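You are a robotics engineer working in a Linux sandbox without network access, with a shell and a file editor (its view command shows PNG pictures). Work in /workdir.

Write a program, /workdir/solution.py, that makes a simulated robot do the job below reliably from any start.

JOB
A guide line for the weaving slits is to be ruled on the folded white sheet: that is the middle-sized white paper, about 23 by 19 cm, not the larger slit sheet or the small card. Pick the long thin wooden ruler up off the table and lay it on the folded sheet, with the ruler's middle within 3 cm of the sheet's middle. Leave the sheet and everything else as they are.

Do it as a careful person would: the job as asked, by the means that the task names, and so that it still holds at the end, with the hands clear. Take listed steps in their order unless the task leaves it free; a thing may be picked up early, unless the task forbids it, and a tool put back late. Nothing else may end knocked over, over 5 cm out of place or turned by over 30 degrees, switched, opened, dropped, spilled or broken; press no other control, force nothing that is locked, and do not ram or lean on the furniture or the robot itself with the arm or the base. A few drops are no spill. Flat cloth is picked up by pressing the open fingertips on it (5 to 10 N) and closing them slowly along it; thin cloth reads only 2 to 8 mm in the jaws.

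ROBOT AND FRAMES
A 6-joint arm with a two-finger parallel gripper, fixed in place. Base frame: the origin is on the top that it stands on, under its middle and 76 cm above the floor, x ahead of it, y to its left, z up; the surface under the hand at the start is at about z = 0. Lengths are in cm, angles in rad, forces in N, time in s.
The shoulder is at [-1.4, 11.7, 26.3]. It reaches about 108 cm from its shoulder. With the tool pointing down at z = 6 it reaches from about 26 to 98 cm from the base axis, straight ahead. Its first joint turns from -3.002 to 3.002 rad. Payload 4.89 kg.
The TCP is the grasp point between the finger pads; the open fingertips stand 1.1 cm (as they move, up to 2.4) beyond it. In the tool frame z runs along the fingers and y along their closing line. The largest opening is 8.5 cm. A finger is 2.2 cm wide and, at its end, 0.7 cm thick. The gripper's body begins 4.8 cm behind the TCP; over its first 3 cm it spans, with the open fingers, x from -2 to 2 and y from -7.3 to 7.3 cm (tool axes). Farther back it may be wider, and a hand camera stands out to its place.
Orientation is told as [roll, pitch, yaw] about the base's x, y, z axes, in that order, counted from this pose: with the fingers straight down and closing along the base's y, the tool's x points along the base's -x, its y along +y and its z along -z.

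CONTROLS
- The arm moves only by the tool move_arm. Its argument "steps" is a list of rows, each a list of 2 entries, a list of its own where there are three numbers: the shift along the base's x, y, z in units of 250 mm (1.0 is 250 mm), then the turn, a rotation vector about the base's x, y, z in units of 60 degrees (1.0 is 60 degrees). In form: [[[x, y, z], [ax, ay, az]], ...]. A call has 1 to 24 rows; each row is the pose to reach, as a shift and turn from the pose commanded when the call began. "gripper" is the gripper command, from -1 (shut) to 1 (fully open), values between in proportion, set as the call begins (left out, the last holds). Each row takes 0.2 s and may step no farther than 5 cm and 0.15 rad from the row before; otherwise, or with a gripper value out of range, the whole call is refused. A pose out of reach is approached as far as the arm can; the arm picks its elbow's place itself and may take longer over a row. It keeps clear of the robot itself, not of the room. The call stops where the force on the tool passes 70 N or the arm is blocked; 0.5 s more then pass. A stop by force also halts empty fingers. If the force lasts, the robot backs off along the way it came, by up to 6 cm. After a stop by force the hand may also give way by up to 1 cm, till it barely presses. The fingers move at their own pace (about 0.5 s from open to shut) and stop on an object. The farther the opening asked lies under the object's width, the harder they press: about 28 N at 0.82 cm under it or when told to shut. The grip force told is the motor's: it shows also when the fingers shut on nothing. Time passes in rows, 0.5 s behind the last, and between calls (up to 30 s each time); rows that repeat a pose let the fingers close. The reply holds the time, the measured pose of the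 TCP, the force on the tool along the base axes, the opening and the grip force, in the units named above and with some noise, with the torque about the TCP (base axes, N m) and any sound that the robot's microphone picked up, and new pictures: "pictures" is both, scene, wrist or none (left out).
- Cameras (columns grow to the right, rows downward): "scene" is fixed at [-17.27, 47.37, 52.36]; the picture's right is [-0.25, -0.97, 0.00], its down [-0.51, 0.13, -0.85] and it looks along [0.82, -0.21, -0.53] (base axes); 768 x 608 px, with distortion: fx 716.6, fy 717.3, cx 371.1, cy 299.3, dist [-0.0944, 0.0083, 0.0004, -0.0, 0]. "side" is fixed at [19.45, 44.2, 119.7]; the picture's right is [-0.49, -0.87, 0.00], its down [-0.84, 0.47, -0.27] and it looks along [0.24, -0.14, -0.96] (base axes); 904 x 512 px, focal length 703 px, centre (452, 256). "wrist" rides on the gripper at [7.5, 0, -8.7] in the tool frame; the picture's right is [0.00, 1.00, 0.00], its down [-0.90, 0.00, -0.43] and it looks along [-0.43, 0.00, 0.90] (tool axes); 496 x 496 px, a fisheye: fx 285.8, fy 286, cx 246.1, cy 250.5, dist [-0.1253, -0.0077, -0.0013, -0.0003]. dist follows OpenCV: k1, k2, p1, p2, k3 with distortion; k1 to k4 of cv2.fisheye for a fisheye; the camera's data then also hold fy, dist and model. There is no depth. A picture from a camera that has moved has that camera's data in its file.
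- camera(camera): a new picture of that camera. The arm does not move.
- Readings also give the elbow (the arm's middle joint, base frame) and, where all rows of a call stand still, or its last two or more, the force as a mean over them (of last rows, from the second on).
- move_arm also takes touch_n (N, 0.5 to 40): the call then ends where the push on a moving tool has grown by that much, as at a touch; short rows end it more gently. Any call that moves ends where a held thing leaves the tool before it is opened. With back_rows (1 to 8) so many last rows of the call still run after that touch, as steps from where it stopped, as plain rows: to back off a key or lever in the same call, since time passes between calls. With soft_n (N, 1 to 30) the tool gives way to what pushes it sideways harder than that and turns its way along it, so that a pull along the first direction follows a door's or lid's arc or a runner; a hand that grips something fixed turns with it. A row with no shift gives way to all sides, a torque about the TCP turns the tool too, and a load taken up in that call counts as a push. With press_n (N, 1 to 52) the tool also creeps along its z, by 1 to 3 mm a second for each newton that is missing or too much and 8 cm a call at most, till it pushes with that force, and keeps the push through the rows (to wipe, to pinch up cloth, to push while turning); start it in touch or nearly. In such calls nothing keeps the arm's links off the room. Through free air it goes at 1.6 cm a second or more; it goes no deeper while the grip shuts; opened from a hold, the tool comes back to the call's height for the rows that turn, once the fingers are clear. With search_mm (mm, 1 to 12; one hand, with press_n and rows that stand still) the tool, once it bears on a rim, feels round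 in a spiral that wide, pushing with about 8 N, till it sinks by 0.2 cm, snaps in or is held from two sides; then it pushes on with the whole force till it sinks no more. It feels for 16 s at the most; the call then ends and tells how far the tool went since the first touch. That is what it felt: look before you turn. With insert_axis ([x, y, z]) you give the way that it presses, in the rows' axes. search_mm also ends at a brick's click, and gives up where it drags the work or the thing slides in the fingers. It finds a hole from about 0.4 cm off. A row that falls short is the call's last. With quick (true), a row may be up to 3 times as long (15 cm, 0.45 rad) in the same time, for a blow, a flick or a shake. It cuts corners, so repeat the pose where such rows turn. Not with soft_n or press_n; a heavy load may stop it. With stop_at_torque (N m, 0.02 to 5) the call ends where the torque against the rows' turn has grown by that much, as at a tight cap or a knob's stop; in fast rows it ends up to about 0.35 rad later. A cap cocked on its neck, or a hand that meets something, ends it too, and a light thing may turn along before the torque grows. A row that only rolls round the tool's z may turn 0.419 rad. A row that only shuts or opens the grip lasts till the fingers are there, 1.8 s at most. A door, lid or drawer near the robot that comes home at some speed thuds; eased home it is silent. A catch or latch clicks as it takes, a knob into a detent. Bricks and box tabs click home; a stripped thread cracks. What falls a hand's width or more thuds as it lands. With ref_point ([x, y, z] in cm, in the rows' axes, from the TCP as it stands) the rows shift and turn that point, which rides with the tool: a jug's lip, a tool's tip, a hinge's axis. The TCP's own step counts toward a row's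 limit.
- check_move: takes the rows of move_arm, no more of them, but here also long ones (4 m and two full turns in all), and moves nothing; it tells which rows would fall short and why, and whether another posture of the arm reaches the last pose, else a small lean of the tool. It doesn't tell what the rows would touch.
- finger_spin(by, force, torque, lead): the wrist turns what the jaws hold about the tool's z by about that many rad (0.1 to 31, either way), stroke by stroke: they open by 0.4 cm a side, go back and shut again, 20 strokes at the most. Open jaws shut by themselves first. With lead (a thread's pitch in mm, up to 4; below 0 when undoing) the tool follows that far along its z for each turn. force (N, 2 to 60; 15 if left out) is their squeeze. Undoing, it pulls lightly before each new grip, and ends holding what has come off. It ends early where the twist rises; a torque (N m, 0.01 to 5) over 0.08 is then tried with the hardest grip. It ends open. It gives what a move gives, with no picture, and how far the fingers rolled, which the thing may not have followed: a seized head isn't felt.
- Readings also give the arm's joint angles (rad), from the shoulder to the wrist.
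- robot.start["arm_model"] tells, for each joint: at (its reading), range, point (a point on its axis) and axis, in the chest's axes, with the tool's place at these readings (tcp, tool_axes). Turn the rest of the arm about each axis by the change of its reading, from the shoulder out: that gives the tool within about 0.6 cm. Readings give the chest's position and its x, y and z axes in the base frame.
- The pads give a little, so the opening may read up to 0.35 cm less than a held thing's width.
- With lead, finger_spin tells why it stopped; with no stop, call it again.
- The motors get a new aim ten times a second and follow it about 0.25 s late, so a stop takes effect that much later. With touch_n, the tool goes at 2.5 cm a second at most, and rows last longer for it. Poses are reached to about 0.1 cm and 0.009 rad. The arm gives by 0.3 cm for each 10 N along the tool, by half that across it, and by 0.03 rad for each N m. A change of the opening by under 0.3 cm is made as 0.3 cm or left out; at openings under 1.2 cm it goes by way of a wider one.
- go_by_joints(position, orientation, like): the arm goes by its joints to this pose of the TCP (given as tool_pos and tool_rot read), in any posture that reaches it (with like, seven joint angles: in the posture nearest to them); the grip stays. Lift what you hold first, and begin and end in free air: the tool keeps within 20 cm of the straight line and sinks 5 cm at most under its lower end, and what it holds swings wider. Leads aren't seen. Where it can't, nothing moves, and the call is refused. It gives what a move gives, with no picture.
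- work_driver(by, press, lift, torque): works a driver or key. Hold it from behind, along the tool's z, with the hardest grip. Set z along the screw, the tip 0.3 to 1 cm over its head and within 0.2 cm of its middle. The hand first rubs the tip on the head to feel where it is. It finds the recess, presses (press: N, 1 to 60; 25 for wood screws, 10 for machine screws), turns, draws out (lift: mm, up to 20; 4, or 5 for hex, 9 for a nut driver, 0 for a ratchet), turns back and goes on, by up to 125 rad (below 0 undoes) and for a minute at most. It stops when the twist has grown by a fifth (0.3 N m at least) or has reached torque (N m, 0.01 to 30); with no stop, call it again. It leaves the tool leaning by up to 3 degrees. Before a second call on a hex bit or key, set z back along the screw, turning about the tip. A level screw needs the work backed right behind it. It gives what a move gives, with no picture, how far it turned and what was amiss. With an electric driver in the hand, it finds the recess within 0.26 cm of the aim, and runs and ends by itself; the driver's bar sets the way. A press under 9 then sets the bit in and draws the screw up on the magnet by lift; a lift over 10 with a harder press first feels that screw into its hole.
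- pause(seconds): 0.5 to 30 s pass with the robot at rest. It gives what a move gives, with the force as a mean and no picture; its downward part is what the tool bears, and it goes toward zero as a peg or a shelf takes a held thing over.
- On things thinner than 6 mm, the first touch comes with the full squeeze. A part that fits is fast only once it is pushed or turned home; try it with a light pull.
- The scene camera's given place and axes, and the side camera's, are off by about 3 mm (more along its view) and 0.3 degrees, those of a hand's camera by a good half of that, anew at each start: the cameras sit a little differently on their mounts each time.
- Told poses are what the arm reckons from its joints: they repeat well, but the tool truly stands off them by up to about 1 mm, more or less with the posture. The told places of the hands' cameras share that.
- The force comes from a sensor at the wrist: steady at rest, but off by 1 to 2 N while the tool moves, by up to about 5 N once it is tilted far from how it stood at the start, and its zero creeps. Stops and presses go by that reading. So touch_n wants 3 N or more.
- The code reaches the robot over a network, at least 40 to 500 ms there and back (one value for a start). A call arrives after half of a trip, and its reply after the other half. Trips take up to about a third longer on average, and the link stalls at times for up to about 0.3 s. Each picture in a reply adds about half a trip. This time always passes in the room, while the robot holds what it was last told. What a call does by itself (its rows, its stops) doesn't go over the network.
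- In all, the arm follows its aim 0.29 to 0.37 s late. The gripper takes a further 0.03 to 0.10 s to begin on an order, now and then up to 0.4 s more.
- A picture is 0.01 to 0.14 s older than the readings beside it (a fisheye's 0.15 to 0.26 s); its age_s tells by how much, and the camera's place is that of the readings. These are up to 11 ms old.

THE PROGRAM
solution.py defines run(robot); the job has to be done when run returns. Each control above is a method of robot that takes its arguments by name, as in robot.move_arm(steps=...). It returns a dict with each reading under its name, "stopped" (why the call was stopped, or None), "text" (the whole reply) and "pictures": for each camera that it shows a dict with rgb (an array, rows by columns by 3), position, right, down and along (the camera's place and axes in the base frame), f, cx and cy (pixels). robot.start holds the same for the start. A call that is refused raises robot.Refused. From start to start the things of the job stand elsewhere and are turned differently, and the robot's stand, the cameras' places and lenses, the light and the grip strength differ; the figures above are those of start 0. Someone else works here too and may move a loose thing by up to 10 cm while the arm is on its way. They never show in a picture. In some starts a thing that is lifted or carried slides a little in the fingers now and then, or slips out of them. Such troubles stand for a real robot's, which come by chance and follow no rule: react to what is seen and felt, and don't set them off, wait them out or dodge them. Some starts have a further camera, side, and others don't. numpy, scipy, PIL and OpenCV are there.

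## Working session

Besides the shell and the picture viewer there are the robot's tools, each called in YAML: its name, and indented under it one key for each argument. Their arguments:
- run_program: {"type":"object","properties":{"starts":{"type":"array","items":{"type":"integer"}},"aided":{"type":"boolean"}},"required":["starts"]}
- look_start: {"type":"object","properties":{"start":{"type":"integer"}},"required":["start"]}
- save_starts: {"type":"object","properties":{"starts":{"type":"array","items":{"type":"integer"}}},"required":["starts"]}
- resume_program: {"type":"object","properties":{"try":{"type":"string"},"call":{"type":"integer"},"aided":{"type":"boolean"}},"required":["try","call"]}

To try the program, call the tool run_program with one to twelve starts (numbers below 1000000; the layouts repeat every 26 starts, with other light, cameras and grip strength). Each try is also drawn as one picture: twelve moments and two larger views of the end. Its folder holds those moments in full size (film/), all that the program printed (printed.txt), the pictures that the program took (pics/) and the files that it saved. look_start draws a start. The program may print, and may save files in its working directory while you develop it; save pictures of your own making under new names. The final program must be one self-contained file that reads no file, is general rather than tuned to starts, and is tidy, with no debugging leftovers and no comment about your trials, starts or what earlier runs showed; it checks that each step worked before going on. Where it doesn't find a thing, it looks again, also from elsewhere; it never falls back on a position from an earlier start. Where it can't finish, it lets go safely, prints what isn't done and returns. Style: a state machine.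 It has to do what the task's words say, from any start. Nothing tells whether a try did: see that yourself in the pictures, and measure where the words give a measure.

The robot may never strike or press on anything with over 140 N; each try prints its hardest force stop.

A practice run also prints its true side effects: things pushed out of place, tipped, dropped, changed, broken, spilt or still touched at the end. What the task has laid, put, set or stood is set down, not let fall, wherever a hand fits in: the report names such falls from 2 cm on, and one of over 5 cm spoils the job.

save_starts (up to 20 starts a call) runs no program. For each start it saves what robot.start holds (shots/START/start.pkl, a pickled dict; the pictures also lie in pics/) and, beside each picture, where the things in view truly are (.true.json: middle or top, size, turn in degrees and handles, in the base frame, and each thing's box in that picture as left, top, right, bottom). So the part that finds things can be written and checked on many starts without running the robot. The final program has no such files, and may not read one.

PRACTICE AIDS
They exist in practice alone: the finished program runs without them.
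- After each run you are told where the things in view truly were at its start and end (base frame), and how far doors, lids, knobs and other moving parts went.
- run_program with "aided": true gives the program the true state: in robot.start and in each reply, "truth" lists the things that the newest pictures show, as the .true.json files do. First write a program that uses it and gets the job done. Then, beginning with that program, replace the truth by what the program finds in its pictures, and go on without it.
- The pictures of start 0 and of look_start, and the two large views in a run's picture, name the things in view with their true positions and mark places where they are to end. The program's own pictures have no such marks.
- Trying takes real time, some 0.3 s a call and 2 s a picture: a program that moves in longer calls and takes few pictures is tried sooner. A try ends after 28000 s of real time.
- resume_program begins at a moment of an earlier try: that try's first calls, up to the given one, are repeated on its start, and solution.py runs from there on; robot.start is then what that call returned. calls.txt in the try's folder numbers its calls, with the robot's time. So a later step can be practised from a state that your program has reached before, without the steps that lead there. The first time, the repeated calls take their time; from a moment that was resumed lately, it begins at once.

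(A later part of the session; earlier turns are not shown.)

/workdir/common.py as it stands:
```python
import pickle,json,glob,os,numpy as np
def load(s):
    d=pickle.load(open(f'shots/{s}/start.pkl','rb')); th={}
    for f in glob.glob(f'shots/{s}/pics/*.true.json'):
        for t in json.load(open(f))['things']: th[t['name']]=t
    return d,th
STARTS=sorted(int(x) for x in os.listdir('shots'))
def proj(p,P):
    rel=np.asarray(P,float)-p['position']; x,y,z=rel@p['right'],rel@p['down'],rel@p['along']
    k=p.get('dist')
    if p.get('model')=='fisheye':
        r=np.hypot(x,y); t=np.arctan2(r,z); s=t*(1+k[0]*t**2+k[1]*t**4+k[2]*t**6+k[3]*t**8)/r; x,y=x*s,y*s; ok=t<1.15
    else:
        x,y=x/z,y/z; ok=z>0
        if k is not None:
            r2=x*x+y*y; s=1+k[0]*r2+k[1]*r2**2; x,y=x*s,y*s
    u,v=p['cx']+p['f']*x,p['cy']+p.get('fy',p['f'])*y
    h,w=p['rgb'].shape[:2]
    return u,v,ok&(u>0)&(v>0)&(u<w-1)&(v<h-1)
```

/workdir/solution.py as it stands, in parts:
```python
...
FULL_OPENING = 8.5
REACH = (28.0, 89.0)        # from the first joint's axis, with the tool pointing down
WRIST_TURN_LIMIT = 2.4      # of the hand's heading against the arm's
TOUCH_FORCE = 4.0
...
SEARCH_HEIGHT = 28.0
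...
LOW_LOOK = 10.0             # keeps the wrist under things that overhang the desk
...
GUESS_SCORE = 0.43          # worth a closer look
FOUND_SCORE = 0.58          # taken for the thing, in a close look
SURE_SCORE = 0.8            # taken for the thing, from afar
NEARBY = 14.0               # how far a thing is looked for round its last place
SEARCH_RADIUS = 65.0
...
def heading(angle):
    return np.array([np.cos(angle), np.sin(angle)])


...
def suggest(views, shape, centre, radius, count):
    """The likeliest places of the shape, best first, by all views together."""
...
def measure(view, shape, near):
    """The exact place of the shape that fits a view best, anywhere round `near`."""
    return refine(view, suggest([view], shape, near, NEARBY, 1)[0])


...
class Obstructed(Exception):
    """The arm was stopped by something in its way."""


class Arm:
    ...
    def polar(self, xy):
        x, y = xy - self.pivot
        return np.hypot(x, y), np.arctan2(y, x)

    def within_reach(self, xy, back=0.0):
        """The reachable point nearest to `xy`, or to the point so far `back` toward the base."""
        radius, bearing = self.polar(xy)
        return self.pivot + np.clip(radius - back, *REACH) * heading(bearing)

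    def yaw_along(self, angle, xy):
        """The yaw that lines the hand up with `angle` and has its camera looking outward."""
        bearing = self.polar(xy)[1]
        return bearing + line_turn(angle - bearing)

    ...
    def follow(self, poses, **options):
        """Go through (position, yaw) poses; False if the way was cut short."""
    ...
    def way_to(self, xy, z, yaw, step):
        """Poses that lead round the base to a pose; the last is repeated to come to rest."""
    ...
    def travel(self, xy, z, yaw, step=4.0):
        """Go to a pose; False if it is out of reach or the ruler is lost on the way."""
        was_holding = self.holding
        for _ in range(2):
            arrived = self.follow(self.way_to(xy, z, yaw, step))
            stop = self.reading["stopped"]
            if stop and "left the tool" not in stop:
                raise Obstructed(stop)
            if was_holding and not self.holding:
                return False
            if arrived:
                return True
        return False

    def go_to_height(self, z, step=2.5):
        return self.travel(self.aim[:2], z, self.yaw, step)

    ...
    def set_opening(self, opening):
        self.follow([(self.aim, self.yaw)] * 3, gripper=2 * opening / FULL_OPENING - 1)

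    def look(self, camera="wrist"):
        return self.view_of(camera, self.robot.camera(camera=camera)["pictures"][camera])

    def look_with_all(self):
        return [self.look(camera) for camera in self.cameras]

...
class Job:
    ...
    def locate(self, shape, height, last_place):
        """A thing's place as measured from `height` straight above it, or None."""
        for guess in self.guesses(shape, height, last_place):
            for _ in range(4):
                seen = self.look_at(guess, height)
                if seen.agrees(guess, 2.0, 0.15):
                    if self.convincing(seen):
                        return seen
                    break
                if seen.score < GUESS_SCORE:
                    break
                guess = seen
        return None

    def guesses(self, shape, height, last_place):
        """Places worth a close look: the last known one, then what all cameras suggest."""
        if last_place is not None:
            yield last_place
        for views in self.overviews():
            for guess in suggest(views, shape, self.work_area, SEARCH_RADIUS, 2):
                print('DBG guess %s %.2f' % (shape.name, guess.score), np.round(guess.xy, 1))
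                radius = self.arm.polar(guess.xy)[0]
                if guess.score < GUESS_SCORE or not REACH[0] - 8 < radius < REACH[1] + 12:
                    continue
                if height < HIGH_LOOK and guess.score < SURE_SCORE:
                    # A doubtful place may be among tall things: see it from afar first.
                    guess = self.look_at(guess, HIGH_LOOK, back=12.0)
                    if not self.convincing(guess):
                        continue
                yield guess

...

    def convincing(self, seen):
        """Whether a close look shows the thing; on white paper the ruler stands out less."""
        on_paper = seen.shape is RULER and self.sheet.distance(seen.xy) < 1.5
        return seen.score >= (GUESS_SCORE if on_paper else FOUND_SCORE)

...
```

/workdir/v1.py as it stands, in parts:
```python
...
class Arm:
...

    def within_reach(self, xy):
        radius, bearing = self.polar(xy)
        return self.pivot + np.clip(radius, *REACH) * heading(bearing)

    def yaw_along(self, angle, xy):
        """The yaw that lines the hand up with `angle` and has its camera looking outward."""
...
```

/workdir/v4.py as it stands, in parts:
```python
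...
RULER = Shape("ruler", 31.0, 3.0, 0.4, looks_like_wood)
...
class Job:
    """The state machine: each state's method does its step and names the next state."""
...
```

run_program:
  starts: [2,19]
  aided: true

```text
start 2: the program ran to its end; ended at 50 s after 28 calls; force stops 0; side effects: none; picture: runs/011_start2/film.png
truly, at the start (base frame, cm): wooden ruler middle [27.6, 33.9, 0.2], turned -135.0 degrees; folded white sheet middle [60.3, 22.9, 0.2], its own corners [[72.0, 27.2, 0.0], [60.4, 10.0, 0.0], [60.2, 9.9, 0.1], [71.8, 27.5, 0.1]], 52% lying open; middle table drawer middle [47.4, 37.5, -10.0], slid to 0.0 (shut 0.0, open 32.0); green paper offcut middle [74.9, 48.8, 0.1], its own corners [[75.6, 52.3, 0.1], [73.2, 45.7, 0.2], [74.3, 45.3, 0.2], [76.7, 51.9, 0.1]], 100% lying open; red mechanical pencil middle [50.7, 7.8, 0.4], turned 69.0 degrees; pink paper offcut middle [79.2, 46.0, 0.1], its own corners [[81.6, 47.6, 0.1], [76.3, 46.2, 0.1], [76.8, 44.3, 0.1], [82.1, 45.8, 0.1]], 100% lying open; pencil button middle [57.3, 5.0, 0.6], slid to -0.0 (shut 0.0, open 0.2); artificial rose posy middle [84.5, 27.2, 2.1], turned -135.0 degrees; purple paper offcut middle [81.8, 40.1, 0.1], its own corners [[80.0, 41.8, 0.1], [81.9, 37.7, 0.2], [83.5, 38.4, 0.2], [81.6, 42.5, 0.1]], 100% lying open
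truly, at the end (base frame, cm): wooden ruler middle [60.0, 23.4, 0.3], turned -126.0 degrees; folded white sheet middle [60.3, 22.9, 0.1], its own corners [[72.0, 27.2, 0.0], [60.4, 10.0, 0.0], [60.3, 9.9, 0.2], [71.8, 27.5, 0.2]], 52% lying open; red mechanical pencil middle [50.7, 7.8, 0.4], turned 69.0 degrees; pencil button middle [57.3, 5.0, 0.6], slid to -0.0 (shut 0.0, open 0.2); artificial rose posy middle [84.5, 27.2, 2.1], turned -135.0 degrees; eraser middle [81.0, 13.8, 0.6], turned -155.0 degrees; bone folder middle [72.3, 1.6, 0.3], turned -123.0 degrees; purple paper offcut middle [81.8, 40.1, 0.1], its own corners [[80.0, 41.8, 0.1], [81.9, 37.7, 0.2], [83.5, 38.4, 0.2], [81.6, 42.5, 0.1]], 100% lying open; red felt pen middle [79.5, 0.6, 0.6], turned -136.0 degrees; green paper offcut middle [74.9, 48.8, 0.1], its own corners [[75.6, 52.3, 0.1], [73.2, 45.7, 0.2], [74.3, 45.3, 0.2], [76.7, 51.9, 0.1]], 100% lying open; middle table drawer middle [47.4, 37.5, -10.0], slid to 0.0 (shut 0.0, open 32.0); pink paper offcut middle [79.2, 46.0, 0.1], its own corners [[81.6, 47.6, 0.1], [76.3, 46.2, 0.1], [76.8, 44.3, 0.1], [82.1, 45.8, 0.1]], 100% lying open; pen cap middle [76.1, -3.4, 0.6], turned -137.0 degrees; orange clamp grip middle [70.0, -7.3, 0.9], turned to -0.0 degrees (shut 0.0, open 32.0); orange paper clamp middle [70.0, -7.9, 0.6], turned 175.0 degrees; blue felt pen middle [81.2, -1.9, 0.6], turned -141.0 degrees
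truly, parts that move: middle table drawer slides from 0 (shut) to 320 (open) mm: 0 at the start, 0 to 0 on the way, 0 at the end; pencil button slides from 0 (shut) to 2 (open) mm: -0 at the start, -0 to -0 on the way, -0 at the end; orange clamp grip turns from 0 (shut) to 32 (open) degrees: -0 at the start, -0 to -0 on the way, -0 at the end; right table drawer slides from 0 (shut) to 320 (open) mm: 0 at the start, 0 to 0 on the way, 0 at the end
DBG guess folded sheet 0.72 [60.  22.6]
DBG look folded sheet z22 0.94 [59.9 22.7] 56.0
DBG guess ruler 0.90 [28.  33.6]
DBG look ruler z10 0.94 [27.6 33.9] 45.0
DBG approach 0.57 0.57 [0.12 0.07]
DBG touch [27.64 33.84  2.14] [-0.3, -0.4, 0.5]
DBG grip [27.63 33.84  2.35] [-0.1, -0.8, -0.3] 2.99 37.3
DBG carry 0.59 [59.6 22.8] [0. 0.] 0
The sheet is not where it was: following it.
DBG carry 0.61 [59.8 22.8] [0.2 0.3] 0
DBG down [59.99 23.43  2.41] [0.0, -0.1, 0.4] 2.99 stopped in row 11: the force on the tool changed b
DBG look folded sheet z22 0.73 [59.9 22.7] 56.0
DBG check 0.71 [59.9 23.4]
Done: the ruler lies on the folded sheet, 0.7 cm from its middle.

start 19: the program ran to its end; ended at 46 s after 28 calls; force stops 0; side effects: none; picture: runs/011_start19/film.png
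truly, at the start (base frame, cm): wooden ruler middle [52.1, 59.5, 0.2], turned -135.0 degrees; folded white sheet middle [60.3, 22.9, 0.2], its own corners [[72.0, 27.2, 0.0], [60.4, 9.9, 0.0], [60.2, 9.9, 0.1], [71.8, 27.5, 0.1]], 52% lying open; red mechanical pencil middle [50.7, 7.8, 0.4], turned 69.0 degrees; middle table drawer middle [47.4, 37.5, -10.0], slid to 0.0 (shut 0.0, open 32.0); slit weaving sheet middle [37.1, -5.3, 0.1], its own corners [[34.5, 12.7, 0.0], [19.3, -1.8, 0.0], [39.7, -23.3, 0.0], [54.9, -8.8, 0.0]], 100% lying open; bone folder middle [72.3, 1.6, 0.3], turned -123.0 degrees; artificial rose posy middle [84.5, 27.1, 2.1], turned -135.0 degrees; eraser middle [81.0, 13.8, 0.6], turned -155.0 degrees; glue stick cap middle [56.6, -15.6, 7.6], turned -135.0 degrees; orange clamp grip middle [70.0, -7.3, 0.9], turned to -0.0 degrees (shut 0.0, open 32.0); green paper offcut middle [74.9, 48.8, 0.1], its own corners [[75.6, 52.3, 0.1], [73.2, 45.7, 0.2], [74.4, 45.3, 0.2], [76.7, 51.9, 0.1]], 100% lying open; gift tag middle [62.9, -11.3, 0.1], its own corners [[60.8, -6.5, 0.0], [57.7, -11.0, 0.0], [63.6, -15.1, 0.0], [66.7, -10.6, 0.0]], 100% lying open; purple paper offcut middle [81.8, 40.1, 0.1], its own corners [[80.0, 41.7, 0.1], [81.9, 37.7, 0.2], [83.6, 38.4, 0.2], [81.7, 42.5, 0.1]], 100% lying open; orange paper clamp middle [70.0, -7.9, 0.6], turned 175.0 degrees; teal glue stick middle [56.6, -15.6, 3.6], turned -135.0 degrees; pen cap middle [76.1, -3.4, 0.6], turned -137.0 degrees
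truly, at the end (base frame, cm): wooden ruler middle [60.4, 23.2, 0.3], turned -123.0 degrees; folded white sheet middle [60.3, 22.9, 0.1], its own corners [[72.0, 27.2, 0.0], [60.4, 10.0, 0.0], [60.3, 9.9, 0.2], [71.8, 27.5, 0.2]], 52% lying open; red mechanical pencil middle [50.7, 7.8, 0.4], turned 69.0 degrees; pencil button middle [57.3, 5.0, 0.6], slid to -0.0 (shut 0.0, open 0.2); artificial rose posy middle [84.5, 27.1, 2.1], turned -135.0 degrees; eraser middle [81.0, 13.8, 0.6], turned -155.0 degrees; bone folder middle [72.3, 1.6, 0.3], turned -123.0 degrees; purple paper offcut middle [81.8, 40.1, 0.1], its own corners [[80.0, 41.7, 0.1], [81.9, 37.7, 0.2], [83.6, 38.4, 0.2], [81.7, 42.5, 0.1]], 100% lying open; red felt pen middle [79.5, 0.6, 0.6], turned -136.0 degrees; pen cap middle [76.1, -3.4, 0.6], turned -137.0 degrees; green paper offcut middle [74.9, 48.8, 0.1], its own corners [[75.6, 52.3, 0.1], [73.2, 45.7, 0.2], [74.4, 45.3, 0.2], [76.7, 51.9, 0.1]], 100% lying open; middle table drawer middle [47.4, 37.5, -10.0], slid to 0.0 (shut 0.0, open 32.0); pink paper offcut middle [79.2, 46.0, 0.1], its own corners [[81.6, 47.6, 0.1], [76.3, 46.1, 0.1], [76.8, 44.3, 0.1], [82.1, 45.7, 0.1]], 100% lying open; orange clamp grip middle [70.0, -7.3, 0.9], turned to -0.0 degrees (shut 0.0, open 32.0); orange paper clamp middle [70.0, -7.9, 0.6], turned 175.0 degrees; blue felt pen middle [81.2, -1.9, 0.6], turned -141.0 degrees
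truly, parts that move: middle table drawer slides from 0 (shut) to 320 (open) mm: 0 at the start, 0 to 0 on the way, 0 at the end; orange clamp grip turns from 0 (shut) to 32 (open) degrees: -0 at the start, -0 to -0 on the way, -0 at the end; pencil button slides from 0 (shut) to 2 (open) mm: -0 at the start, -0 to -0 on the way, -0 at the end; left table drawer slides from 0 (shut) to 320 (open) mm: -0 at the start, -0 to -0 on the way, -0 at the end
DBG guess folded sheet 0.79 [59.6 22.4]
DBG look folded sheet z22 0.92 [60.  22.4] 56.0
DBG guess ruler 0.85 [52.1 58.9]
DBG look ruler z10 0.94 [52.1 59.1] 45.0
DBG approach 0.59 0.59 [0.19 0.  ]
DBG touch [52.07 59.1   2.15] [-0.2, -0.1, 1.3]
DBG grip [52.08 59.1   2.36] [0.2, -0.7, 0.6] 3.0 26.7
DBG carry 0.60 [59.8 22.3] [0. 0.] 0
The sheet is not where it was: following it.
DBG carry 0.61 [59.9 22.5] [0.4 0.7] 0
DBG down [60.21 22.94  2.44] [-0.1, -0.6, 1.9] 3.0 stopped in row 11: the force on the tool changed b
DBG look folded sheet z22 0.76 [59.9 22.3] 56.0
DBG check 0.70 [60.3 22.7]
Done: the ruler lies on the folded sheet, 0.6 cm from its middle.
```

```bash
cd /workdir && cp v4.py solution.py && cat >> solution.py <<'EOF'


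_conv = Job.convincing
Job.convincing = lambda self, seen: _conv(self, seen) and seen.shape is not RULER
SURE_SCORE = 2.0
def run(robot):
    robot.start["pictures"].pop("side", None)
    Job(robot).run()
EOF
```

```text
(no output)
```

run_program:
  starts: [17,24,1]
  aided: true

```text
start 17: the program ran to its end; ended at 37 s after 19 calls; force stops 0; side effects: none; picture: runs/012_start17/film.png
truly, at the start (base frame, cm): wooden ruler middle [11.7, 82.5, 0.2], turned -90.0 degrees; folded white sheet middle [26.4, 58.8, 0.2], its own corners [[31.7, 70.1, 0.0], [35.7, 49.8, 0.0], [35.6, 49.6, 0.1], [31.3, 70.2, 0.1]], 52% lying open
truly, at the end (base frame, cm): wooden ruler middle [11.7, 82.5, 0.2], turned -90.0 degrees; folded white sheet middle [26.4, 58.8, 0.2], its own corners [[31.7, 70.1, 0.0], [35.7, 49.8, 0.0], [35.6, 49.6, 0.1], [31.3, 70.2, 0.1]], 52% lying open; eraser middle [47.5, 67.0, 0.6], turned -110.0 degrees; artificial rose posy middle [40.6, 79.0, 2.1], turned -90.0 degrees; white card middle [56.0, 77.0, 0.1], its own corners [[52.9, 82.6, 0.0], [51.8, 72.2, 0.0], [59.1, 71.4, 0.0], [60.2, 81.8, 0.0]], 100% lying open; red felt pen middle [55.8, 56.7, 0.6], turned -91.0 degrees; bone folder middle [49.9, 52.3, 0.3], turned -78.0 degrees; blue felt pen middle [58.8, 56.1, 0.6], turned -96.0 degrees; pen cap middle [56.2, 51.4, 0.6], turned -92.0 degrees; pen cap middle [58.7, 50.8, 0.6], turned -97.0 degrees; purple paper offcut middle [29.5, 86.2, 0.1], its own corners [[27.1, 86.1, 0.1], [31.3, 84.6, 0.2], [31.9, 86.3, 0.2], [27.7, 87.8, 0.1]], 100% lying open; pencil button middle [37.0, 44.0, 0.6], slid to -0.0 (shut 0.0, open 0.2); orange clamp grip middle [54.7, 44.4, 0.9], turned to -0.0 degrees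 (shut 0.0, open 32.0); orange paper clamp middle [55.1, 43.9, 0.6], turned -140.0 degrees; star stamp middle [68.0, 87.0, 3.1], turned -82.0 degrees; gift box middle [67.5, 58.0, 49.9], turned -85.0 degrees
truly, parts that move: middle table drawer slides from 0 (shut) to 320 (open) mm: 0 at the start, 0 to 0 on the way, 0 at the end; orange clamp grip turns from 0 (shut) to 32 (open) degrees: -0 at the start, -0 to -0 on the way, -0 at the end; pencil button slides from 0 (shut) to 2 (open) mm: -0 at the start, -0 to -0 on the way, -0 at the end; lamp head turns from 0 (shut) to 45 (open) degrees: 0 at the start, 0 to 0 on the way, 0 at the end; teal glue stick knob turns from 0 (shut) to 540 (open) degrees: -0 at the start, -0 to -0 on the way, -0 at the end; punch lever turns from 0 (shut) to 13 (open) degrees: -0 at the start, -0 to -0 on the way, -0 at the end; blue glue stick knob turns from 0 (shut) to 540 (open) degrees: -0 at the start, -0 to -0 on the way, -0 at the end
DBG guess folded sheet 0.75 [26.1 59.7]
DBG look folded sheet z22 0.93 [26.4 58.3] 100.5
DBG guess ruler 0.94 [11.1 83.2]
DBG look ruler z22 0.94 [11.7 82.4] 90.0
DBG guess ruler 0.45 [24.6 68.2]
DBG look ruler z22 0.29 [32.  69.7] 15.0
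DBG guess ruler 0.94 [11.6 82.7]
DBG look ruler z22 0.94 [11.7 82.4] 90.0
DBG guess ruler 0.52 [52.1 44.2]
DBG look ruler z22 0.23 [51.1 48.4] 83.5
DBG guess ruler 0.94 [11.1 83.2]
DBG look ruler z22 0.94 [11.7 82.4] 90.0
DBG guess ruler 0.46 [54.1 78.2]
Not done: the ruler is not known to lie on the sheet's middle; the arm could not move on (stopped in row 12: the arm was blocked (forearm on something outside); the commanded pose is now the measured one).

start 24: the program ran to its end; ended at 36 s after 21 calls; force stops 0; side effects: none; picture: runs/012_start24/film.png
truly, at the start (base frame, cm): wooden ruler middle [-0.4, 49.3, 0.2], turned -90.0 degrees; folded white sheet middle [26.4, 38.8, 0.2], its own corners [[31.7, 50.1, 0.0], [35.7, 29.8, 0.0], [35.6, 29.6, 0.1], [31.3, 50.2, 0.1]], 52% lying open; middle table drawer middle [7.0, 40.0, -10.0], slid to 0.0 (shut 0.0, open 32.0)
truly, at the end (base frame, cm): wooden ruler middle [-0.4, 49.3, 0.2], turned -90.0 degrees; folded white sheet middle [26.4, 38.8, 0.2], its own corners [[31.7, 50.1, 0.0], [35.7, 29.8, 0.0], [35.6, 29.6, 0.1], [31.3, 50.2, 0.1]], 52% lying open; pink paper offcut middle [23.5, 68.5, 0.1], its own corners [[24.1, 71.3, 0.1], [21.3, 66.6, 0.1], [23.0, 65.6, 0.1], [25.7, 70.4, 0.1]], 100% lying open; purple paper offcut middle [29.5, 66.2, 0.1], its own corners [[27.1, 66.1, 0.1], [31.3, 64.6, 0.2], [31.9, 66.3, 0.2], [27.7, 67.8, 0.1]], 100% lying open; green paper offcut middle [18.5, 67.5, 0.1], its own corners [[16.5, 70.4, 0.1], [19.5, 64.1, 0.2], [20.5, 64.6, 0.2], [17.6, 70.9, 0.1]], 100% lying open; lamp head middle [23.8, 75.7, 44.8], turned to -2.5 degrees (shut 0.0, open 45.0); pink woven strip middle [22.5, 81.5, 0.0], its own corners [[20.4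, 89.5, 0.0], [22.1, 73.3, 0.0], [24.6, 73.6, 0.0], [22.9, 89.7, 0.0]], 100% lying open; orange woven strip middle [25.5, 81.8, 0.1], its own corners [[23.4, 90.0, 0.1], [25.1, 73.5, 0.1], [27.6, 73.7, 0.1], [25.9, 90.2, 0.1]], 100% lying open; woven paper mat middle [27.0, 82.0, 0.1], its own corners [[17.8, 88.6, 0.0], [19.3, 73.7, 0.0], [36.2, 75.4, 0.0], [34.7, 90.4, 0.0]], 100% lying open; purple woven strip middle [28.5, 82.2, 0.1], its own corners [[26.4, 90.1, 0.0], [28.1, 74.0, 0.0], [30.6, 74.2, 0.0], [28.9, 90.3, 0.0]], 100% lying open; artificial rose posy middle [40.6, 59.0, 2.1], turned -90.0 degrees; white woven strip middle [31.5, 82.5, 0.1], its own corners [[29.4, 90.6, 0.1], [31.1, 74.1, 0.1], [33.6, 74.4, 0.0], [31.8, 90.9, 0.0]], 100% lying open; yellow sheet middle [50.0, 81.0, 0.0], its own corners [[43.4, 92.0, 0.0], [41.9, 71.0, 0.0], [56.6, 70.0, 0.0], [58.1, 91.0, 0.0]], 100% lying open; eraser middle [47.5, 47.0, 0.6], turned -110.0 degrees; white card middle [56.0, 57.0, 0.1], its own corners [[52.9, 62.6, 0.0], [51.8, 52.2, 0.0], [59.1, 51.4, 0.0], [60.2, 61.8, 0.0]], 100% lying open; pink sheet middle [37.0, 101.0, 0.0], its own corners [[29.0, 107.7, 0.0], [30.3, 93.0, 0.0], [45.0, 94.3, 0.0], [43.7, 109.0, 0.0]], 100% lying open
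truly, parts that move: middle table drawer slides from 0 (shut) to 320 (open) mm: 0 at the start, 0 to 0 on the way, 0 at the end; pencil button slides from 0 (shut) to 2 (open) mm: -0 at the start, -0 to -0 on the way, -0 at the end; orange clamp grip turns from 0 (shut) to 32 (open) degrees: -0 at the start, -0 to -0 on the way, -0 at the end; lamp head turns from 0 (shut) to 45 (open) degrees: 0 at the start, -2.5 to 0 on the way, -2.5 at the end
DBG guess folded sheet 0.87 [26.1 37.8]
DBG look folded sheet z22 0.93 [26.4 38.4] 100.5
DBG guess ruler 0.94 [-0.4 48.8]
DBG look ruler z22 0.94 [-0.3 49.2] 90.0
DBG guess ruler 0.45 [21.1 32.3]
DBG look ruler z22 0.25 [22.4 42.2] 89.5
DBG guess ruler 0.94 [-0.4 48.8]
DBG look ruler z22 0.94 [-0.3 49.1] 90.0
DBG guess ruler 0.50 [-32.4  15.3]
DBG look ruler z22 0.37 [-26.    8.2] 8.7
DBG guess ruler 0.94 [-0.4 49.3]
DBG look ruler z22 0.94 [-0.4 49.1] 90.0
DBG guess ruler 0.47 [40.1 85.3]
Not done: the ruler is not known to lie on the sheet's middle; the arm could not move on (stopped in row 14: the arm was blocked (hand on something outside); the commanded pose is now the measured one).

start 1: the program ran to its end; ended at 51 s after 24 calls; force stops 0; side effects: none; picture: runs/012_start1/film.png
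truly, at the start (base frame, cm): wooden ruler middle [4.2, 87.8, 0.2], turned -90.0 degrees; folded white sheet middle [26.4, 58.8, 0.2], its own corners [[31.7, 70.1, 0.0], [35.7, 49.7, 0.0], [35.6, 49.6, 0.1], [31.3, 70.2, 0.1]], 52% lying open; middle table drawer middle [7.0, 60.0, -10.0], slid to 0.0 (shut 0.0, open 32.0)
truly, at the end (base frame, cm): wooden ruler middle [4.2, 87.8, 0.2], turned -90.0 degrees; folded white sheet middle [26.4, 58.8, 0.2], its own corners [[31.7, 70.1, 0.0], [35.7, 49.7, 0.0], [35.6, 49.6, 0.1], [31.3, 70.2, 0.1]], 52% lying open; green paper offcut middle [18.5, 87.5, 0.1], its own corners [[16.5, 90.4, 0.1], [19.5, 84.1, 0.2], [20.6, 84.6, 0.2], [17.6, 90.9, 0.1]], 100% lying open; pink paper offcut middle [23.5, 88.5, 0.1], its own corners [[24.1, 91.3, 0.1], [21.3, 86.6, 0.1], [23.0, 85.6, 0.1], [25.7, 90.4, 0.1]], 100% lying open; purple paper offcut middle [29.5, 86.2, 0.1], its own corners [[27.1, 86.1, 0.1], [31.3, 84.6, 0.2], [31.9, 86.3, 0.2], [27.7, 87.8, 0.1]], 100% lying open; lamp head middle [23.4, 95.7, 44.8], turned to 0.0 degrees (shut 0.0, open 45.0); middle table drawer middle [7.0, 60.0, -10.0], slid to 0.0 (shut 0.0, open 32.0); pink woven strip middle [22.5, 101.5, 0.0], its own corners [[20.4, 109.4, 0.0], [22.1, 93.3, 0.0], [24.6, 93.6, 0.0], [22.9, 109.7, 0.0]], 100% lying open; artificial rose posy middle [40.6, 79.0, 2.1], turned -90.0 degrees; orange woven strip middle [25.5, 101.8, 0.1], its own corners [[23.4, 110.0, 0.1], [25.2, 93.5, 0.1], [27.6, 93.7, 0.1], [25.9, 110.2, 0.1]], 100% lying open; woven paper mat middle [27.0, 102.0, 0.1], its own corners [[17.8, 108.6, 0.0], [19.4, 93.6, 0.0], [36.3, 95.4, 0.0], [34.7, 110.3, 0.0]], 100% lying open; purple woven strip middle [28.5, 102.2, 0.1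], its own corners [[26.4, 110.1, 0.0], [28.1, 94.0, 0.0], [30.6, 94.2, 0.0], [28.9, 110.3, 0.0]], 100% lying open; white woven strip middle [31.5, 102.5, 0.1], its own corners [[29.4, 110.6, 0.1], [31.1, 94.1, 0.1], [33.6, 94.3, 0.0], [31.9, 110.9, 0.0]], 100% lying open
truly, parts that move: middle table drawer slides from 0 (shut) to 320 (open) mm: 0 at the start, 0 to 0 on the way, 0 at the end; pencil button slides from 0 (shut) to 2 (open) mm: -0 at the start, -0 to -0 on the way, -0 at the end; orange clamp grip turns from 0 (shut) to 32 (open) degrees: -0 at the start, -0 to -0 on the way, -0 at the end; lamp head turns from 0 (shut) to 45 (open) degrees: 0 at the start, 0 to 0 on the way, 0 at the end; teal glue stick knob turns from 0 (shut) to 540 (open) degrees: -0 at the start, -0 to -0 on the way, -0 at the end; punch lever turns from 0 (shut) to 13 (open) degrees: -0 at the start, -0 to -0 on the way, -0 at the end
DBG guess folded sheet 0.70 [26.2 58.9]
DBG look folded sheet z22 0.93 [26.4 58.5] 100.5
DBG guess ruler 0.94 [ 4.2 87.9]
DBG look ruler z22 0.94 [ 4.4 87.7] 90.0
DBG guess ruler 0.56 [ 42.7 106.4]
DBG guess ruler 0.94 [ 4.2 87.9]
DBG look ruler z22 0.94 [ 4.4 87.7] 90.0
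DBG guess ruler 0.56 [ 42.7 106.4]
DBG guess ruler 0.94 [ 4.2 87.9]
DBG look ruler z22 0.94 [ 4.4 87.7] 90.0
DBG guess ruler 0.56 [ 42.7 106.4]
DBG guess ruler 0.94 [ 4.2 87.9]
DBG look ruler z22 0.94 [ 4.4 87.7] 90.0
DBG guess ruler 0.55 [ 43.7 106.4]
DBG guess ruler 0.94 [ 4.2 87.9]
DBG look ruler z22 0.94 [ 4.4 87.7] 90.0
DBG guess ruler 0.56 [ 42.7 106.4]
Not done: the ruler is not known to lie on the sheet's middle; the ruler was not found.
```

```bash
cd /workdir && cp v4.py solution.py && ls runs/012_start17/film runs/012_start24/film && tail -8 runs/012_start17/calls.txt | cut -c1-250; tail -6 runs/012_start24/calls.txt | cut -c1-250; cat lamp.py
```

```text
runs/012_start17/film:
00_0s.png
01_5s.png
02_5s.png
03_14s.png
04_14s.png
05_20s.png
06_20s.png
07_27s.png
08_27s.png
09_36s.png
10_36s.png
11_37s.png

runs/012_start24/film:
00_0s.png
01_5s.png
02_5s.png
03_10s.png
04_15s.png
05_15s.png
06_21s.png
07_21s.png
08_26s.png
09_34s.png
10_34s.png
11_36s.png
12 24.1 s camera
13 26.7 s move_arm
14 26.8 s camera
15 26.9 s camera
16 31.4 s move_arm
17 31.4 s camera
18 35.8 s move_arm
19 36.9 s move_arm
16 25.7 s camera
17 26.2 s camera
18 29.6 s move_arm
19 29.9 s camera
20 34.0 s move_arm
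21 35.4 s move_arm
from common import *
from scipy.spatial.transform import Rotation as Rot
def ray(s,cam,px):
    d,th=load(s); p=d['pictures'][cam]
    v=p['right']*(px[0]-p['cx'])/p['f']+p['down']*(px[1]-p['cy'])/p['f']+p['along']
    a=np.radians(th['wooden ruler']['yaw']+90); R=np.array([[np.cos(a),np.sin(a),0],[-np.sin(a),np.cos(a),0],[0,0,1]])
    return R@(p['position']-th['folded white sheet']['centre'])+[26.4,58.8,0],R@v/np.linalg.norm(v)
C={}
for n,(p4,p19,p24) in dict(A=((112,122),(88,86),(183,348)),B=((358,230),(363,215),(192,67)),C=((97,248),(83,245),(278,353)),D=((332,348),(335,368),(285,95))).items():
    rays=[ray(4,'side',(27+p4[0]/2,318+p4[1]/2)),ray(19,'side',(19+p19[0]/2,237+p19[1]/2)),ray(24,'side',(651+p24[0]/2,318+p24[1]/2))]
    A=sum(np.eye(3)-np.outer(v,v) for o,v in rays); b=sum((np.eye(3)-np.outer(v,v))@o for o,v in rays)
    X=np.linalg.solve(A,b); C[n]=X; print(n,X.round(1),np.round([np.linalg.norm(np.cross(X-o,v)) for o,v in rays],1))
g=np.linspace(0,1,12)
P=np.array([(C['A']*(1-a)+C['B']*a)*(1-b)+(C['C']*(1-a)+C['D']*a)*b for a in g for b in g])
def clear(x,y,z):
    r=np.hypot(x-6,y); j=np.arctan2(y,x-6)-np.arcsin(13.4/r); f=np.array([np.cos(j),np.sin(j),0]); l=np.array([-f[1],f[0],0]); T=np.array([x,y,z]); up=np.array([0,0,1.])
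    W=T+24.2*up
    caps=[(T+5*up,W,4.5),(W+2*f,W-12*f,4.5),(W-10*f+3*l,W-10*f-16*l,4.5)]
    out=[]
    for a,b,rad in caps:
        t=np.clip((P-a)@(b-a)/((b-a)@(b-a)),0,1); out.append(np.linalg.norm(P-a-t[:,None]*(b-a),axis=1).min()-rad)
    return round(min(out),1)
for xy in [(4.2,87.8),(11.7,82.5),(11.1,80),(14,88),(12,92),(18,88),(4,95),(26,69)]:
    print(xy,[clear(*xy,z) for z in (2.4,7,10,14,18,24)])
```

View /workdir/runs/012_start17/film.png

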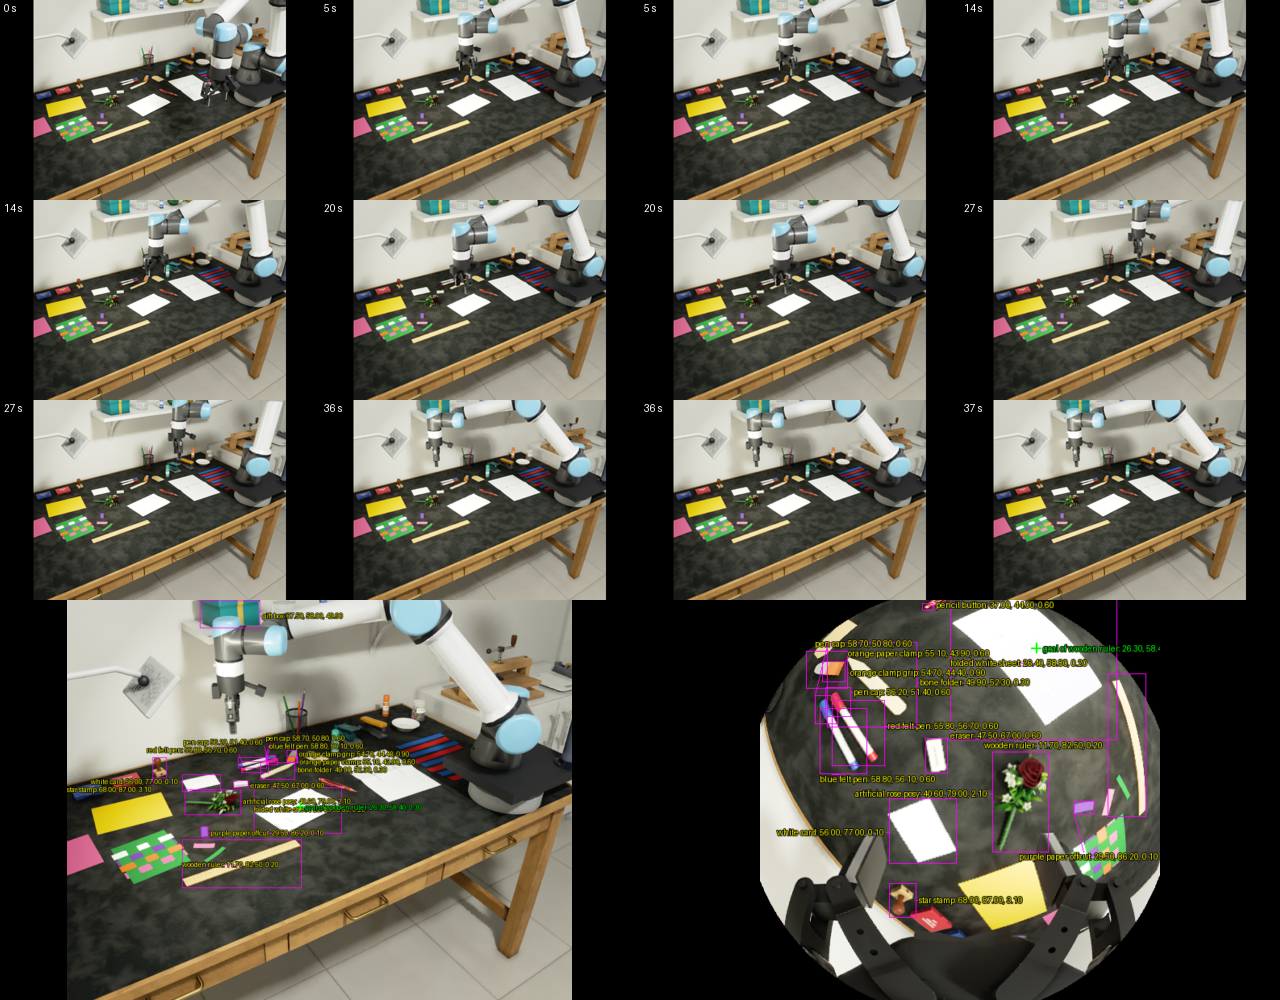

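View /workdir/runs/012_start24/film.png

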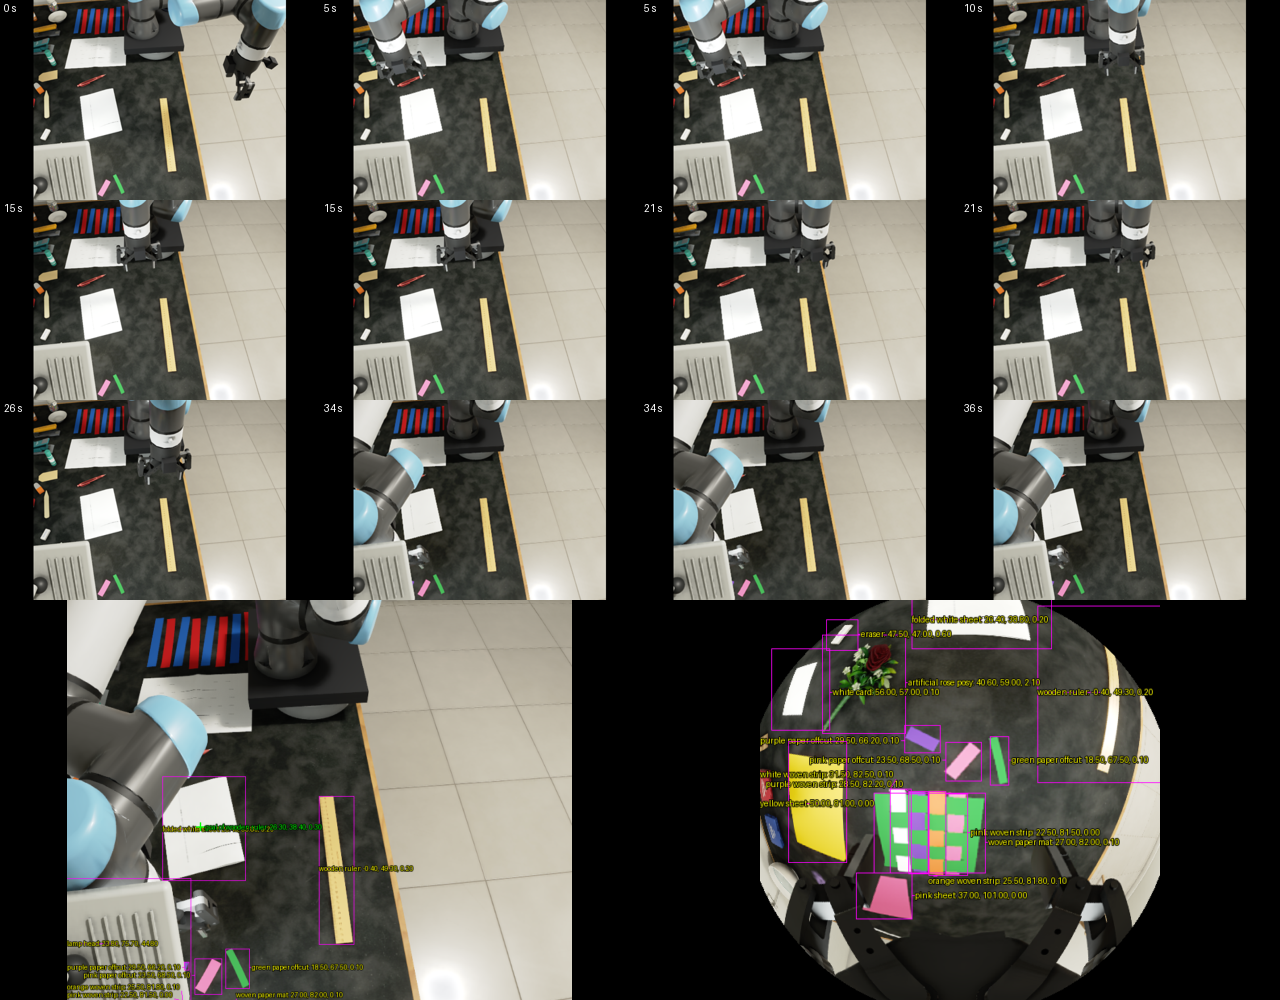

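```bash
cd /workdir && cat > geo.py <<'EOF'
from common import *
import solution as S
np.set_printoptions(precision=0,suppress=True,linewidth=220)
class Fake:
    def __init__(s,d): s.start=d
# desk frame = frame of layout 17; shelf front at x~58, lamp head x 11..36, y 84..107
for s in STARTS:
    d,th=load(s); job=S.Job(Fake(d)); arm=job.arm
    c=np.array(th['folded white sheet']['centre'][:2])
    a=np.radians(th['wooden ruler']['yaw']+90)
    R=np.array([[np.cos(a),np.sin(a)],[-np.sin(a),np.cos(a)]])
    D=lambda p:R@(np.asarray(p)[:2]-c)+[26.4,58.8]
    def wrist(xy):
        r,b=arm.polar(xy); j=b-np.arcsin(13.4/r); l=S.heading(j+np.pi/2); f=S.heading(j)
        return D(xy-10*f-20*l)
    b=arm.polar(job.work_area)[1]
    print('%2d'%s,'yaw %4.0f'%np.degrees(a),'pivot',D(arm.pivot),'start',D(d['tool_pos']),'z%.0f'%d['tool_pos'][2],'ruler',D(th['wooden ruler']['centre']),'wa',D(job.work_area),
      '| r40:',*[np.r_[D(arm.pivot+40*S.heading(b+w)),wrist(arm.pivot+40*S.heading(b+w))] for w in (-.5,0,.5)],'sheet wrist',wrist(c))
EOF
python3 geo.py
```

```text
 0 yaw  -45 pivot [ 4. -1.] start [ 4. 58.] z19 ruler [-2. 51.] wa [26. 59.] | r40: [34. 26. 32.  3.] [18. 37. 27. 16.] [-2. 39. 16. 25.] sheet wrist [38. 40.]
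 1 yaw    0 pivot [6. 0.] start [-9. 48.] z28 ruler [ 4. 88.] wa [13. 60.] | r40: [29. 33. 32. 11.] [10. 40. 24. 22.] [-9. 37. 11. 28.] sheet wrist [38. 40.]
 2 yaw  -45 pivot [4. 4.] start [ 7. 60.] z28 ruler [-5. 43.] wa [-9. 47.] | r40: [12. 43. 24. 24.] [-8. 42. 12. 32.] [-24.  32.  -2.  32.] sheet wrist [37. 39.]
 3 yaw  -45 pivot [4. 9.] start [23. 42.] z20 ruler [-7. 48.] wa [25. 49.] | r40: [38. 31. 33.  9.] [23. 44. 29. 23.] [ 4. 49. 20. 33.] sheet wrist [36. 39.]
 4 yaw  -45 pivot [4. 9.] start [-2. 57.] z25 ruler [-9. 67.] wa [-2. 50.] | r40: [17. 47. 27. 27.] [-2. 49. 16. 35.] [-20.  41.   2.  38.] sheet wrist [36. 39.]
 5 yaw    0 pivot [6. 0.] start [-20.  39.] z25 ruler [10. 56.] wa [-1. 58.] | r40: [21. 37. 29. 17.] [ 1. 40. 18. 26.] [-17.  32.   5.  28.] sheet wrist [38. 40.]
 6 yaw    0 pivot [6. 5.] start [17. 49.] z23 ruler [12. 55.] wa [18. 43.] | r40: [35. 33. 34. 10.] [18. 43. 28. 23.] [-2. 44. 17. 31.] sheet wrist [37. 39.]
 7 yaw    0 pivot [6. 5.] start [34. 59.] z29 ruler [-0. 47.] wa [23. 35.] | r40: [40. 27. 34.  5.] [25. 40. 31. 18.] [ 6. 45. 22. 29.] sheet wrist [37. 39.]
 8 yaw    0 pivot [6. 0.] start [30. 34.] z22 ruler [11. 80.] wa [30. 61.] | r40: [37. 26. 34.  4.] [20. 37. 29. 17.] [ 1. 40. 18. 26.] sheet wrist [38. 40.]
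 9 yaw    0 pivot [6. 0.] start [38. 41.] z22 ruler [ 2. 68.] wa [22. 52.] | r40: [35. 28. 34.  6.] [18. 38. 28. 18.] [-2. 39. 16. 26.] sheet wrist [38. 40.]
10 yaw    0 pivot [6. 0.] start [-21.  43.] z19 ruler [ 8. 40.] wa [ 5. 51.] | r40: [24. 36. 31. 14.] [ 5. 40. 21. 24.] [-14.  35.   7.  28.] sheet wrist [38. 40.]
11 yaw  225 pivot [-4. -6.] start [ 6. 41.] z27 ruler [-7. 49.] wa [13. 36.] | r40: [27. 19. 24. -3.] [11. 31. 19. 10.] [-9. 34.  9. 20.] sheet wrist [37. 39.]
13 yaw    0 pivot [ 6. -5.] start [34. 27.] z21 ruler [ 1. 44.] wa [16. 36.] | r40: [33. 25. 33.  3.] [15. 34. 27. 15.] [-5. 34. 15. 22.] sheet wrist [39. 40.]
14 yaw  -45 pivot [4. 4.] start [ 9. 51.] z22 ruler [-8. 45.] wa [12. 36.] | r40: [31. 34. 32. 12.] [13. 43. 25. 24.] [-7. 43. 13. 31.] sheet wrist [37. 39.]
15 yaw    0 pivot [6. 5.] start [36. 41.] z19 ruler [15. 52.] wa [ 8. 33.] | r40: [27. 39. 32. 17.] [ 8. 45. 23. 28.] [-11.  41.  10.  33.] sheet wrist [37. 39.]
16 yaw    0 pivot [6. 0.] start [50. 25.] z28 ruler [12. 58.] wa [30. 36.] | r40: [41. 19. 34. -3.] [28. 33. 32. 11.] [10. 40. 24. 22.] sheet wrist [38. 40.]
17 yaw    0 pivot [6. 0.] start [-21.  55.] z27 ruler [12. 82.] wa [30. 53.] | r40: [38. 24. 34.  2.] [22. 36. 30. 15.] [ 3. 40. 20. 25.] sheet wrist [38. 40.]
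18 yaw    0 pivot [6. 0.] start [17. 51.] z19 ruler [ 5. 72.] wa [17. 53.] | r40: [32. 31. 33.  8.] [14. 39. 26. 20.] [-6. 38. 14. 27.] sheet wrist [38. 40.]
19 yaw  -45 pivot [4. 4.] start [19. 51.] z24 ruler [-5. 79.] wa [30. 71.] | r40: [35. 30. 32.  8.] [19. 41. 27. 21.] [-1. 44. 17. 30.] sheet wrist [37. 39.]
20 yaw    0 pivot [6. 5.] start [17. 51.] z28 ruler [ 7. 56.] wa [-0. 34.] | r40: [17. 43. 28. 24.] [-3. 44. 16. 32.] [-20.  35.   2.  33.] sheet wrist [37. 39.]
21 yaw    0 pivot [6. 0.] start [42. 40.] z19 ruler [ 2. 44.] wa [25. 37.] | r40: [39. 22. 34.  0.] [25. 35. 31. 14.] [ 5. 40. 21. 24.] sheet wrist [38. 40.]
22 yaw    0 pivot [6. 0.] start [11. 55.] z25 ruler [10. 42.] wa [ 1. 31.] | r40: [20. 38. 29. 17.] [-0. 40. 18. 26.] [-18.  32.   4.  28.] sheet wrist [38. 40.]
23 yaw    0 pivot [6. 5.] start [33. 52.] z27 ruler [-0. 54.] wa [30. 52.] | r40: [39. 28. 34.  6.] [24. 41. 31. 19.] [ 5. 45. 21. 29.] sheet wrist [37. 39.]
24 yaw    0 pivot [ 6. 20.] start [-21.  66.] z23 ruler [-0. 69.] wa [ 3. 53.] | r40: [21. 57. 30. 36.] [ 2. 60. 19. 45.] [-17.  53.   5.  48.] sheet wrist [33. 38.]
25 yaw    0 pivot [ 6. -5.] start [44. 19.] z20 ruler [10. 56.] wa [19. 38.] | r40: [34. 23. 34.  1.] [17. 33. 28. 14.] [-3. 34. 16. 22.] sheet wrist [39. 40.]
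```

```bash
cd /workdir && python3 - <<'EOF'
s=open('solution.py').read()
a=s.index("    def guesses(self, shape, height, last_place):")
b=s.index("    def convincing(self, seen):")
s=s[:a]+'''    def guesses(self, shape, last_place):
        """Places worth a close look: the last known one, then what all cameras suggest."""
        if last_place is not None:
            yield last_place
        for views in self.overviews():
            for guess in suggest(views, shape, self.work_area, SEARCH_RADIUS, 2):
                print('DBG guess %s %.2f' % (shape.name, guess.score), np.round(guess.xy, 1))
                radius, bearing = self.arm.polar(guess.xy)
                if guess.score < GUESS_SCORE or not REACH[0] - 8 < radius < REACH[1] + 12:
                    continue
                if guess.score < SURE_SCORE:
                    # A doubtful place may be among tall things: see it from afar first.
                    self.stand_back(bearing)
                    guess = measure(self.arm.look(), shape, guess.xy)
                    print('DBG afar %s %.2f' % (shape.name, guess.score), np.round(guess.xy, 1))
                    if not self.convincing(guess):
                        continue
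                yield guess

    def overviews(self):
        """Views of all cameras: with the arm where it is, then with the arm elsewhere."""
        if self.grasps == 0:
            yield self.first_views
        yield self.arm.look_with_all()
        for swing in (0.0, 0.6, -0.6):
            self.stand_back(self.arm.polar(self.work_area)[1] + swing)
            yield self.arm.look_with_all()

    def stand_back(self, bearing):
        """Hold the hand high and near the base, with its camera looking out along `bearing`."""
        self.clear_table()
        self.arm.travel(self.arm.pivot + SEARCH_REACH * heading(bearing), SEARCH_HEIGHT, bearing)

    def look_at(self, guess, height):
        """Look down on a place and measure what is most like the thing there."""
        arm = self.arm
        self.clear_table()
        above = arm.within_reach(guess.xy)
        arm.travel(above, height, arm.yaw_along(guess.angle, above))
        self.view = arm.look()
        seen = measure(self.view, guess.shape, guess.xy)
        print('DBG look %s z%d %.2f' % (seen.shape.name, height, seen.score), np.round(seen.xy, 1), round(np.degrees(seen.angle), 1))
        return seen

    def clear_table(self):
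        """Rise straight up from the table and spread the fingers out of the camera's way."""
        arm = self.arm
        if arm.aim[2] < LOW_LOOK - 0.5:
            arm.go_to_height(LOW_LOOK)
        if arm.reading["grip_width"] < FULL_OPENING - 0.5:
            arm.set_opening(FULL_OPENING)

'''+s[b:]
s=s.replace("self.guesses(shape, height, last_place)","self.guesses(shape, last_place)")
s=s.replace('''    def within_reach(self, xy, back=0.0):
        """The reachable point nearest to `xy`, or to the point so far `back` toward the base."""
        radius, bearing = self.polar(xy)
        return self.pivot + np.clip(radius - back, *REACH) * heading(bearing)
''','''    def within_reach(self, xy):
        """The reachable point nearest to `xy`."""
        radius, bearing = self.polar(xy)
        return self.pivot + np.clip(radius, *REACH) * heading(bearing)
''')
s=s.replace('''        was_holding = self.holding
        for _ in range(2):
''','''        was_holding, came_from = self.holding, (self.aim[:2], self.aim[2], self.yaw)
        for _ in range(2):
''')
s=s.replace('''            if stop and "left the tool" not in stop:
                raise Obstructed(stop)
''','''            if stop and "left the tool" not in stop:
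                self.follow(self.way_to(*came_from, step))
                raise Obstructed(stop)
''')
s=s.replace('''"""The arm was stopped by something in its way."""''','''"""The arm was stopped by something in its way, and has gone back."""''')
s=s.replace("SURE_SCORE = 0.8            #","SURE_SCORE = 0.68           #")
s=s.replace('''WRIST_TURN_LIMIT = 2.4 ''','''SEARCH_REACH = 45.0         # keeps a raised hand away from lamps and shelves
WRIST_TURN_LIMIT = 2.4 ''')
open('solution.py','w').write(s)
EOF
cp solution.py v5.py; cat >> solution.py <<'EOF'


_conv = Job.convincing
Job.convincing = lambda self, seen: _conv(self, seen) and seen.shape is not RULER
SURE_SCORE = 2.0
def run(robot):
    robot.start["pictures"].pop("side", None)
    Job(robot).run()
EOF
```

```text
(no output)
```

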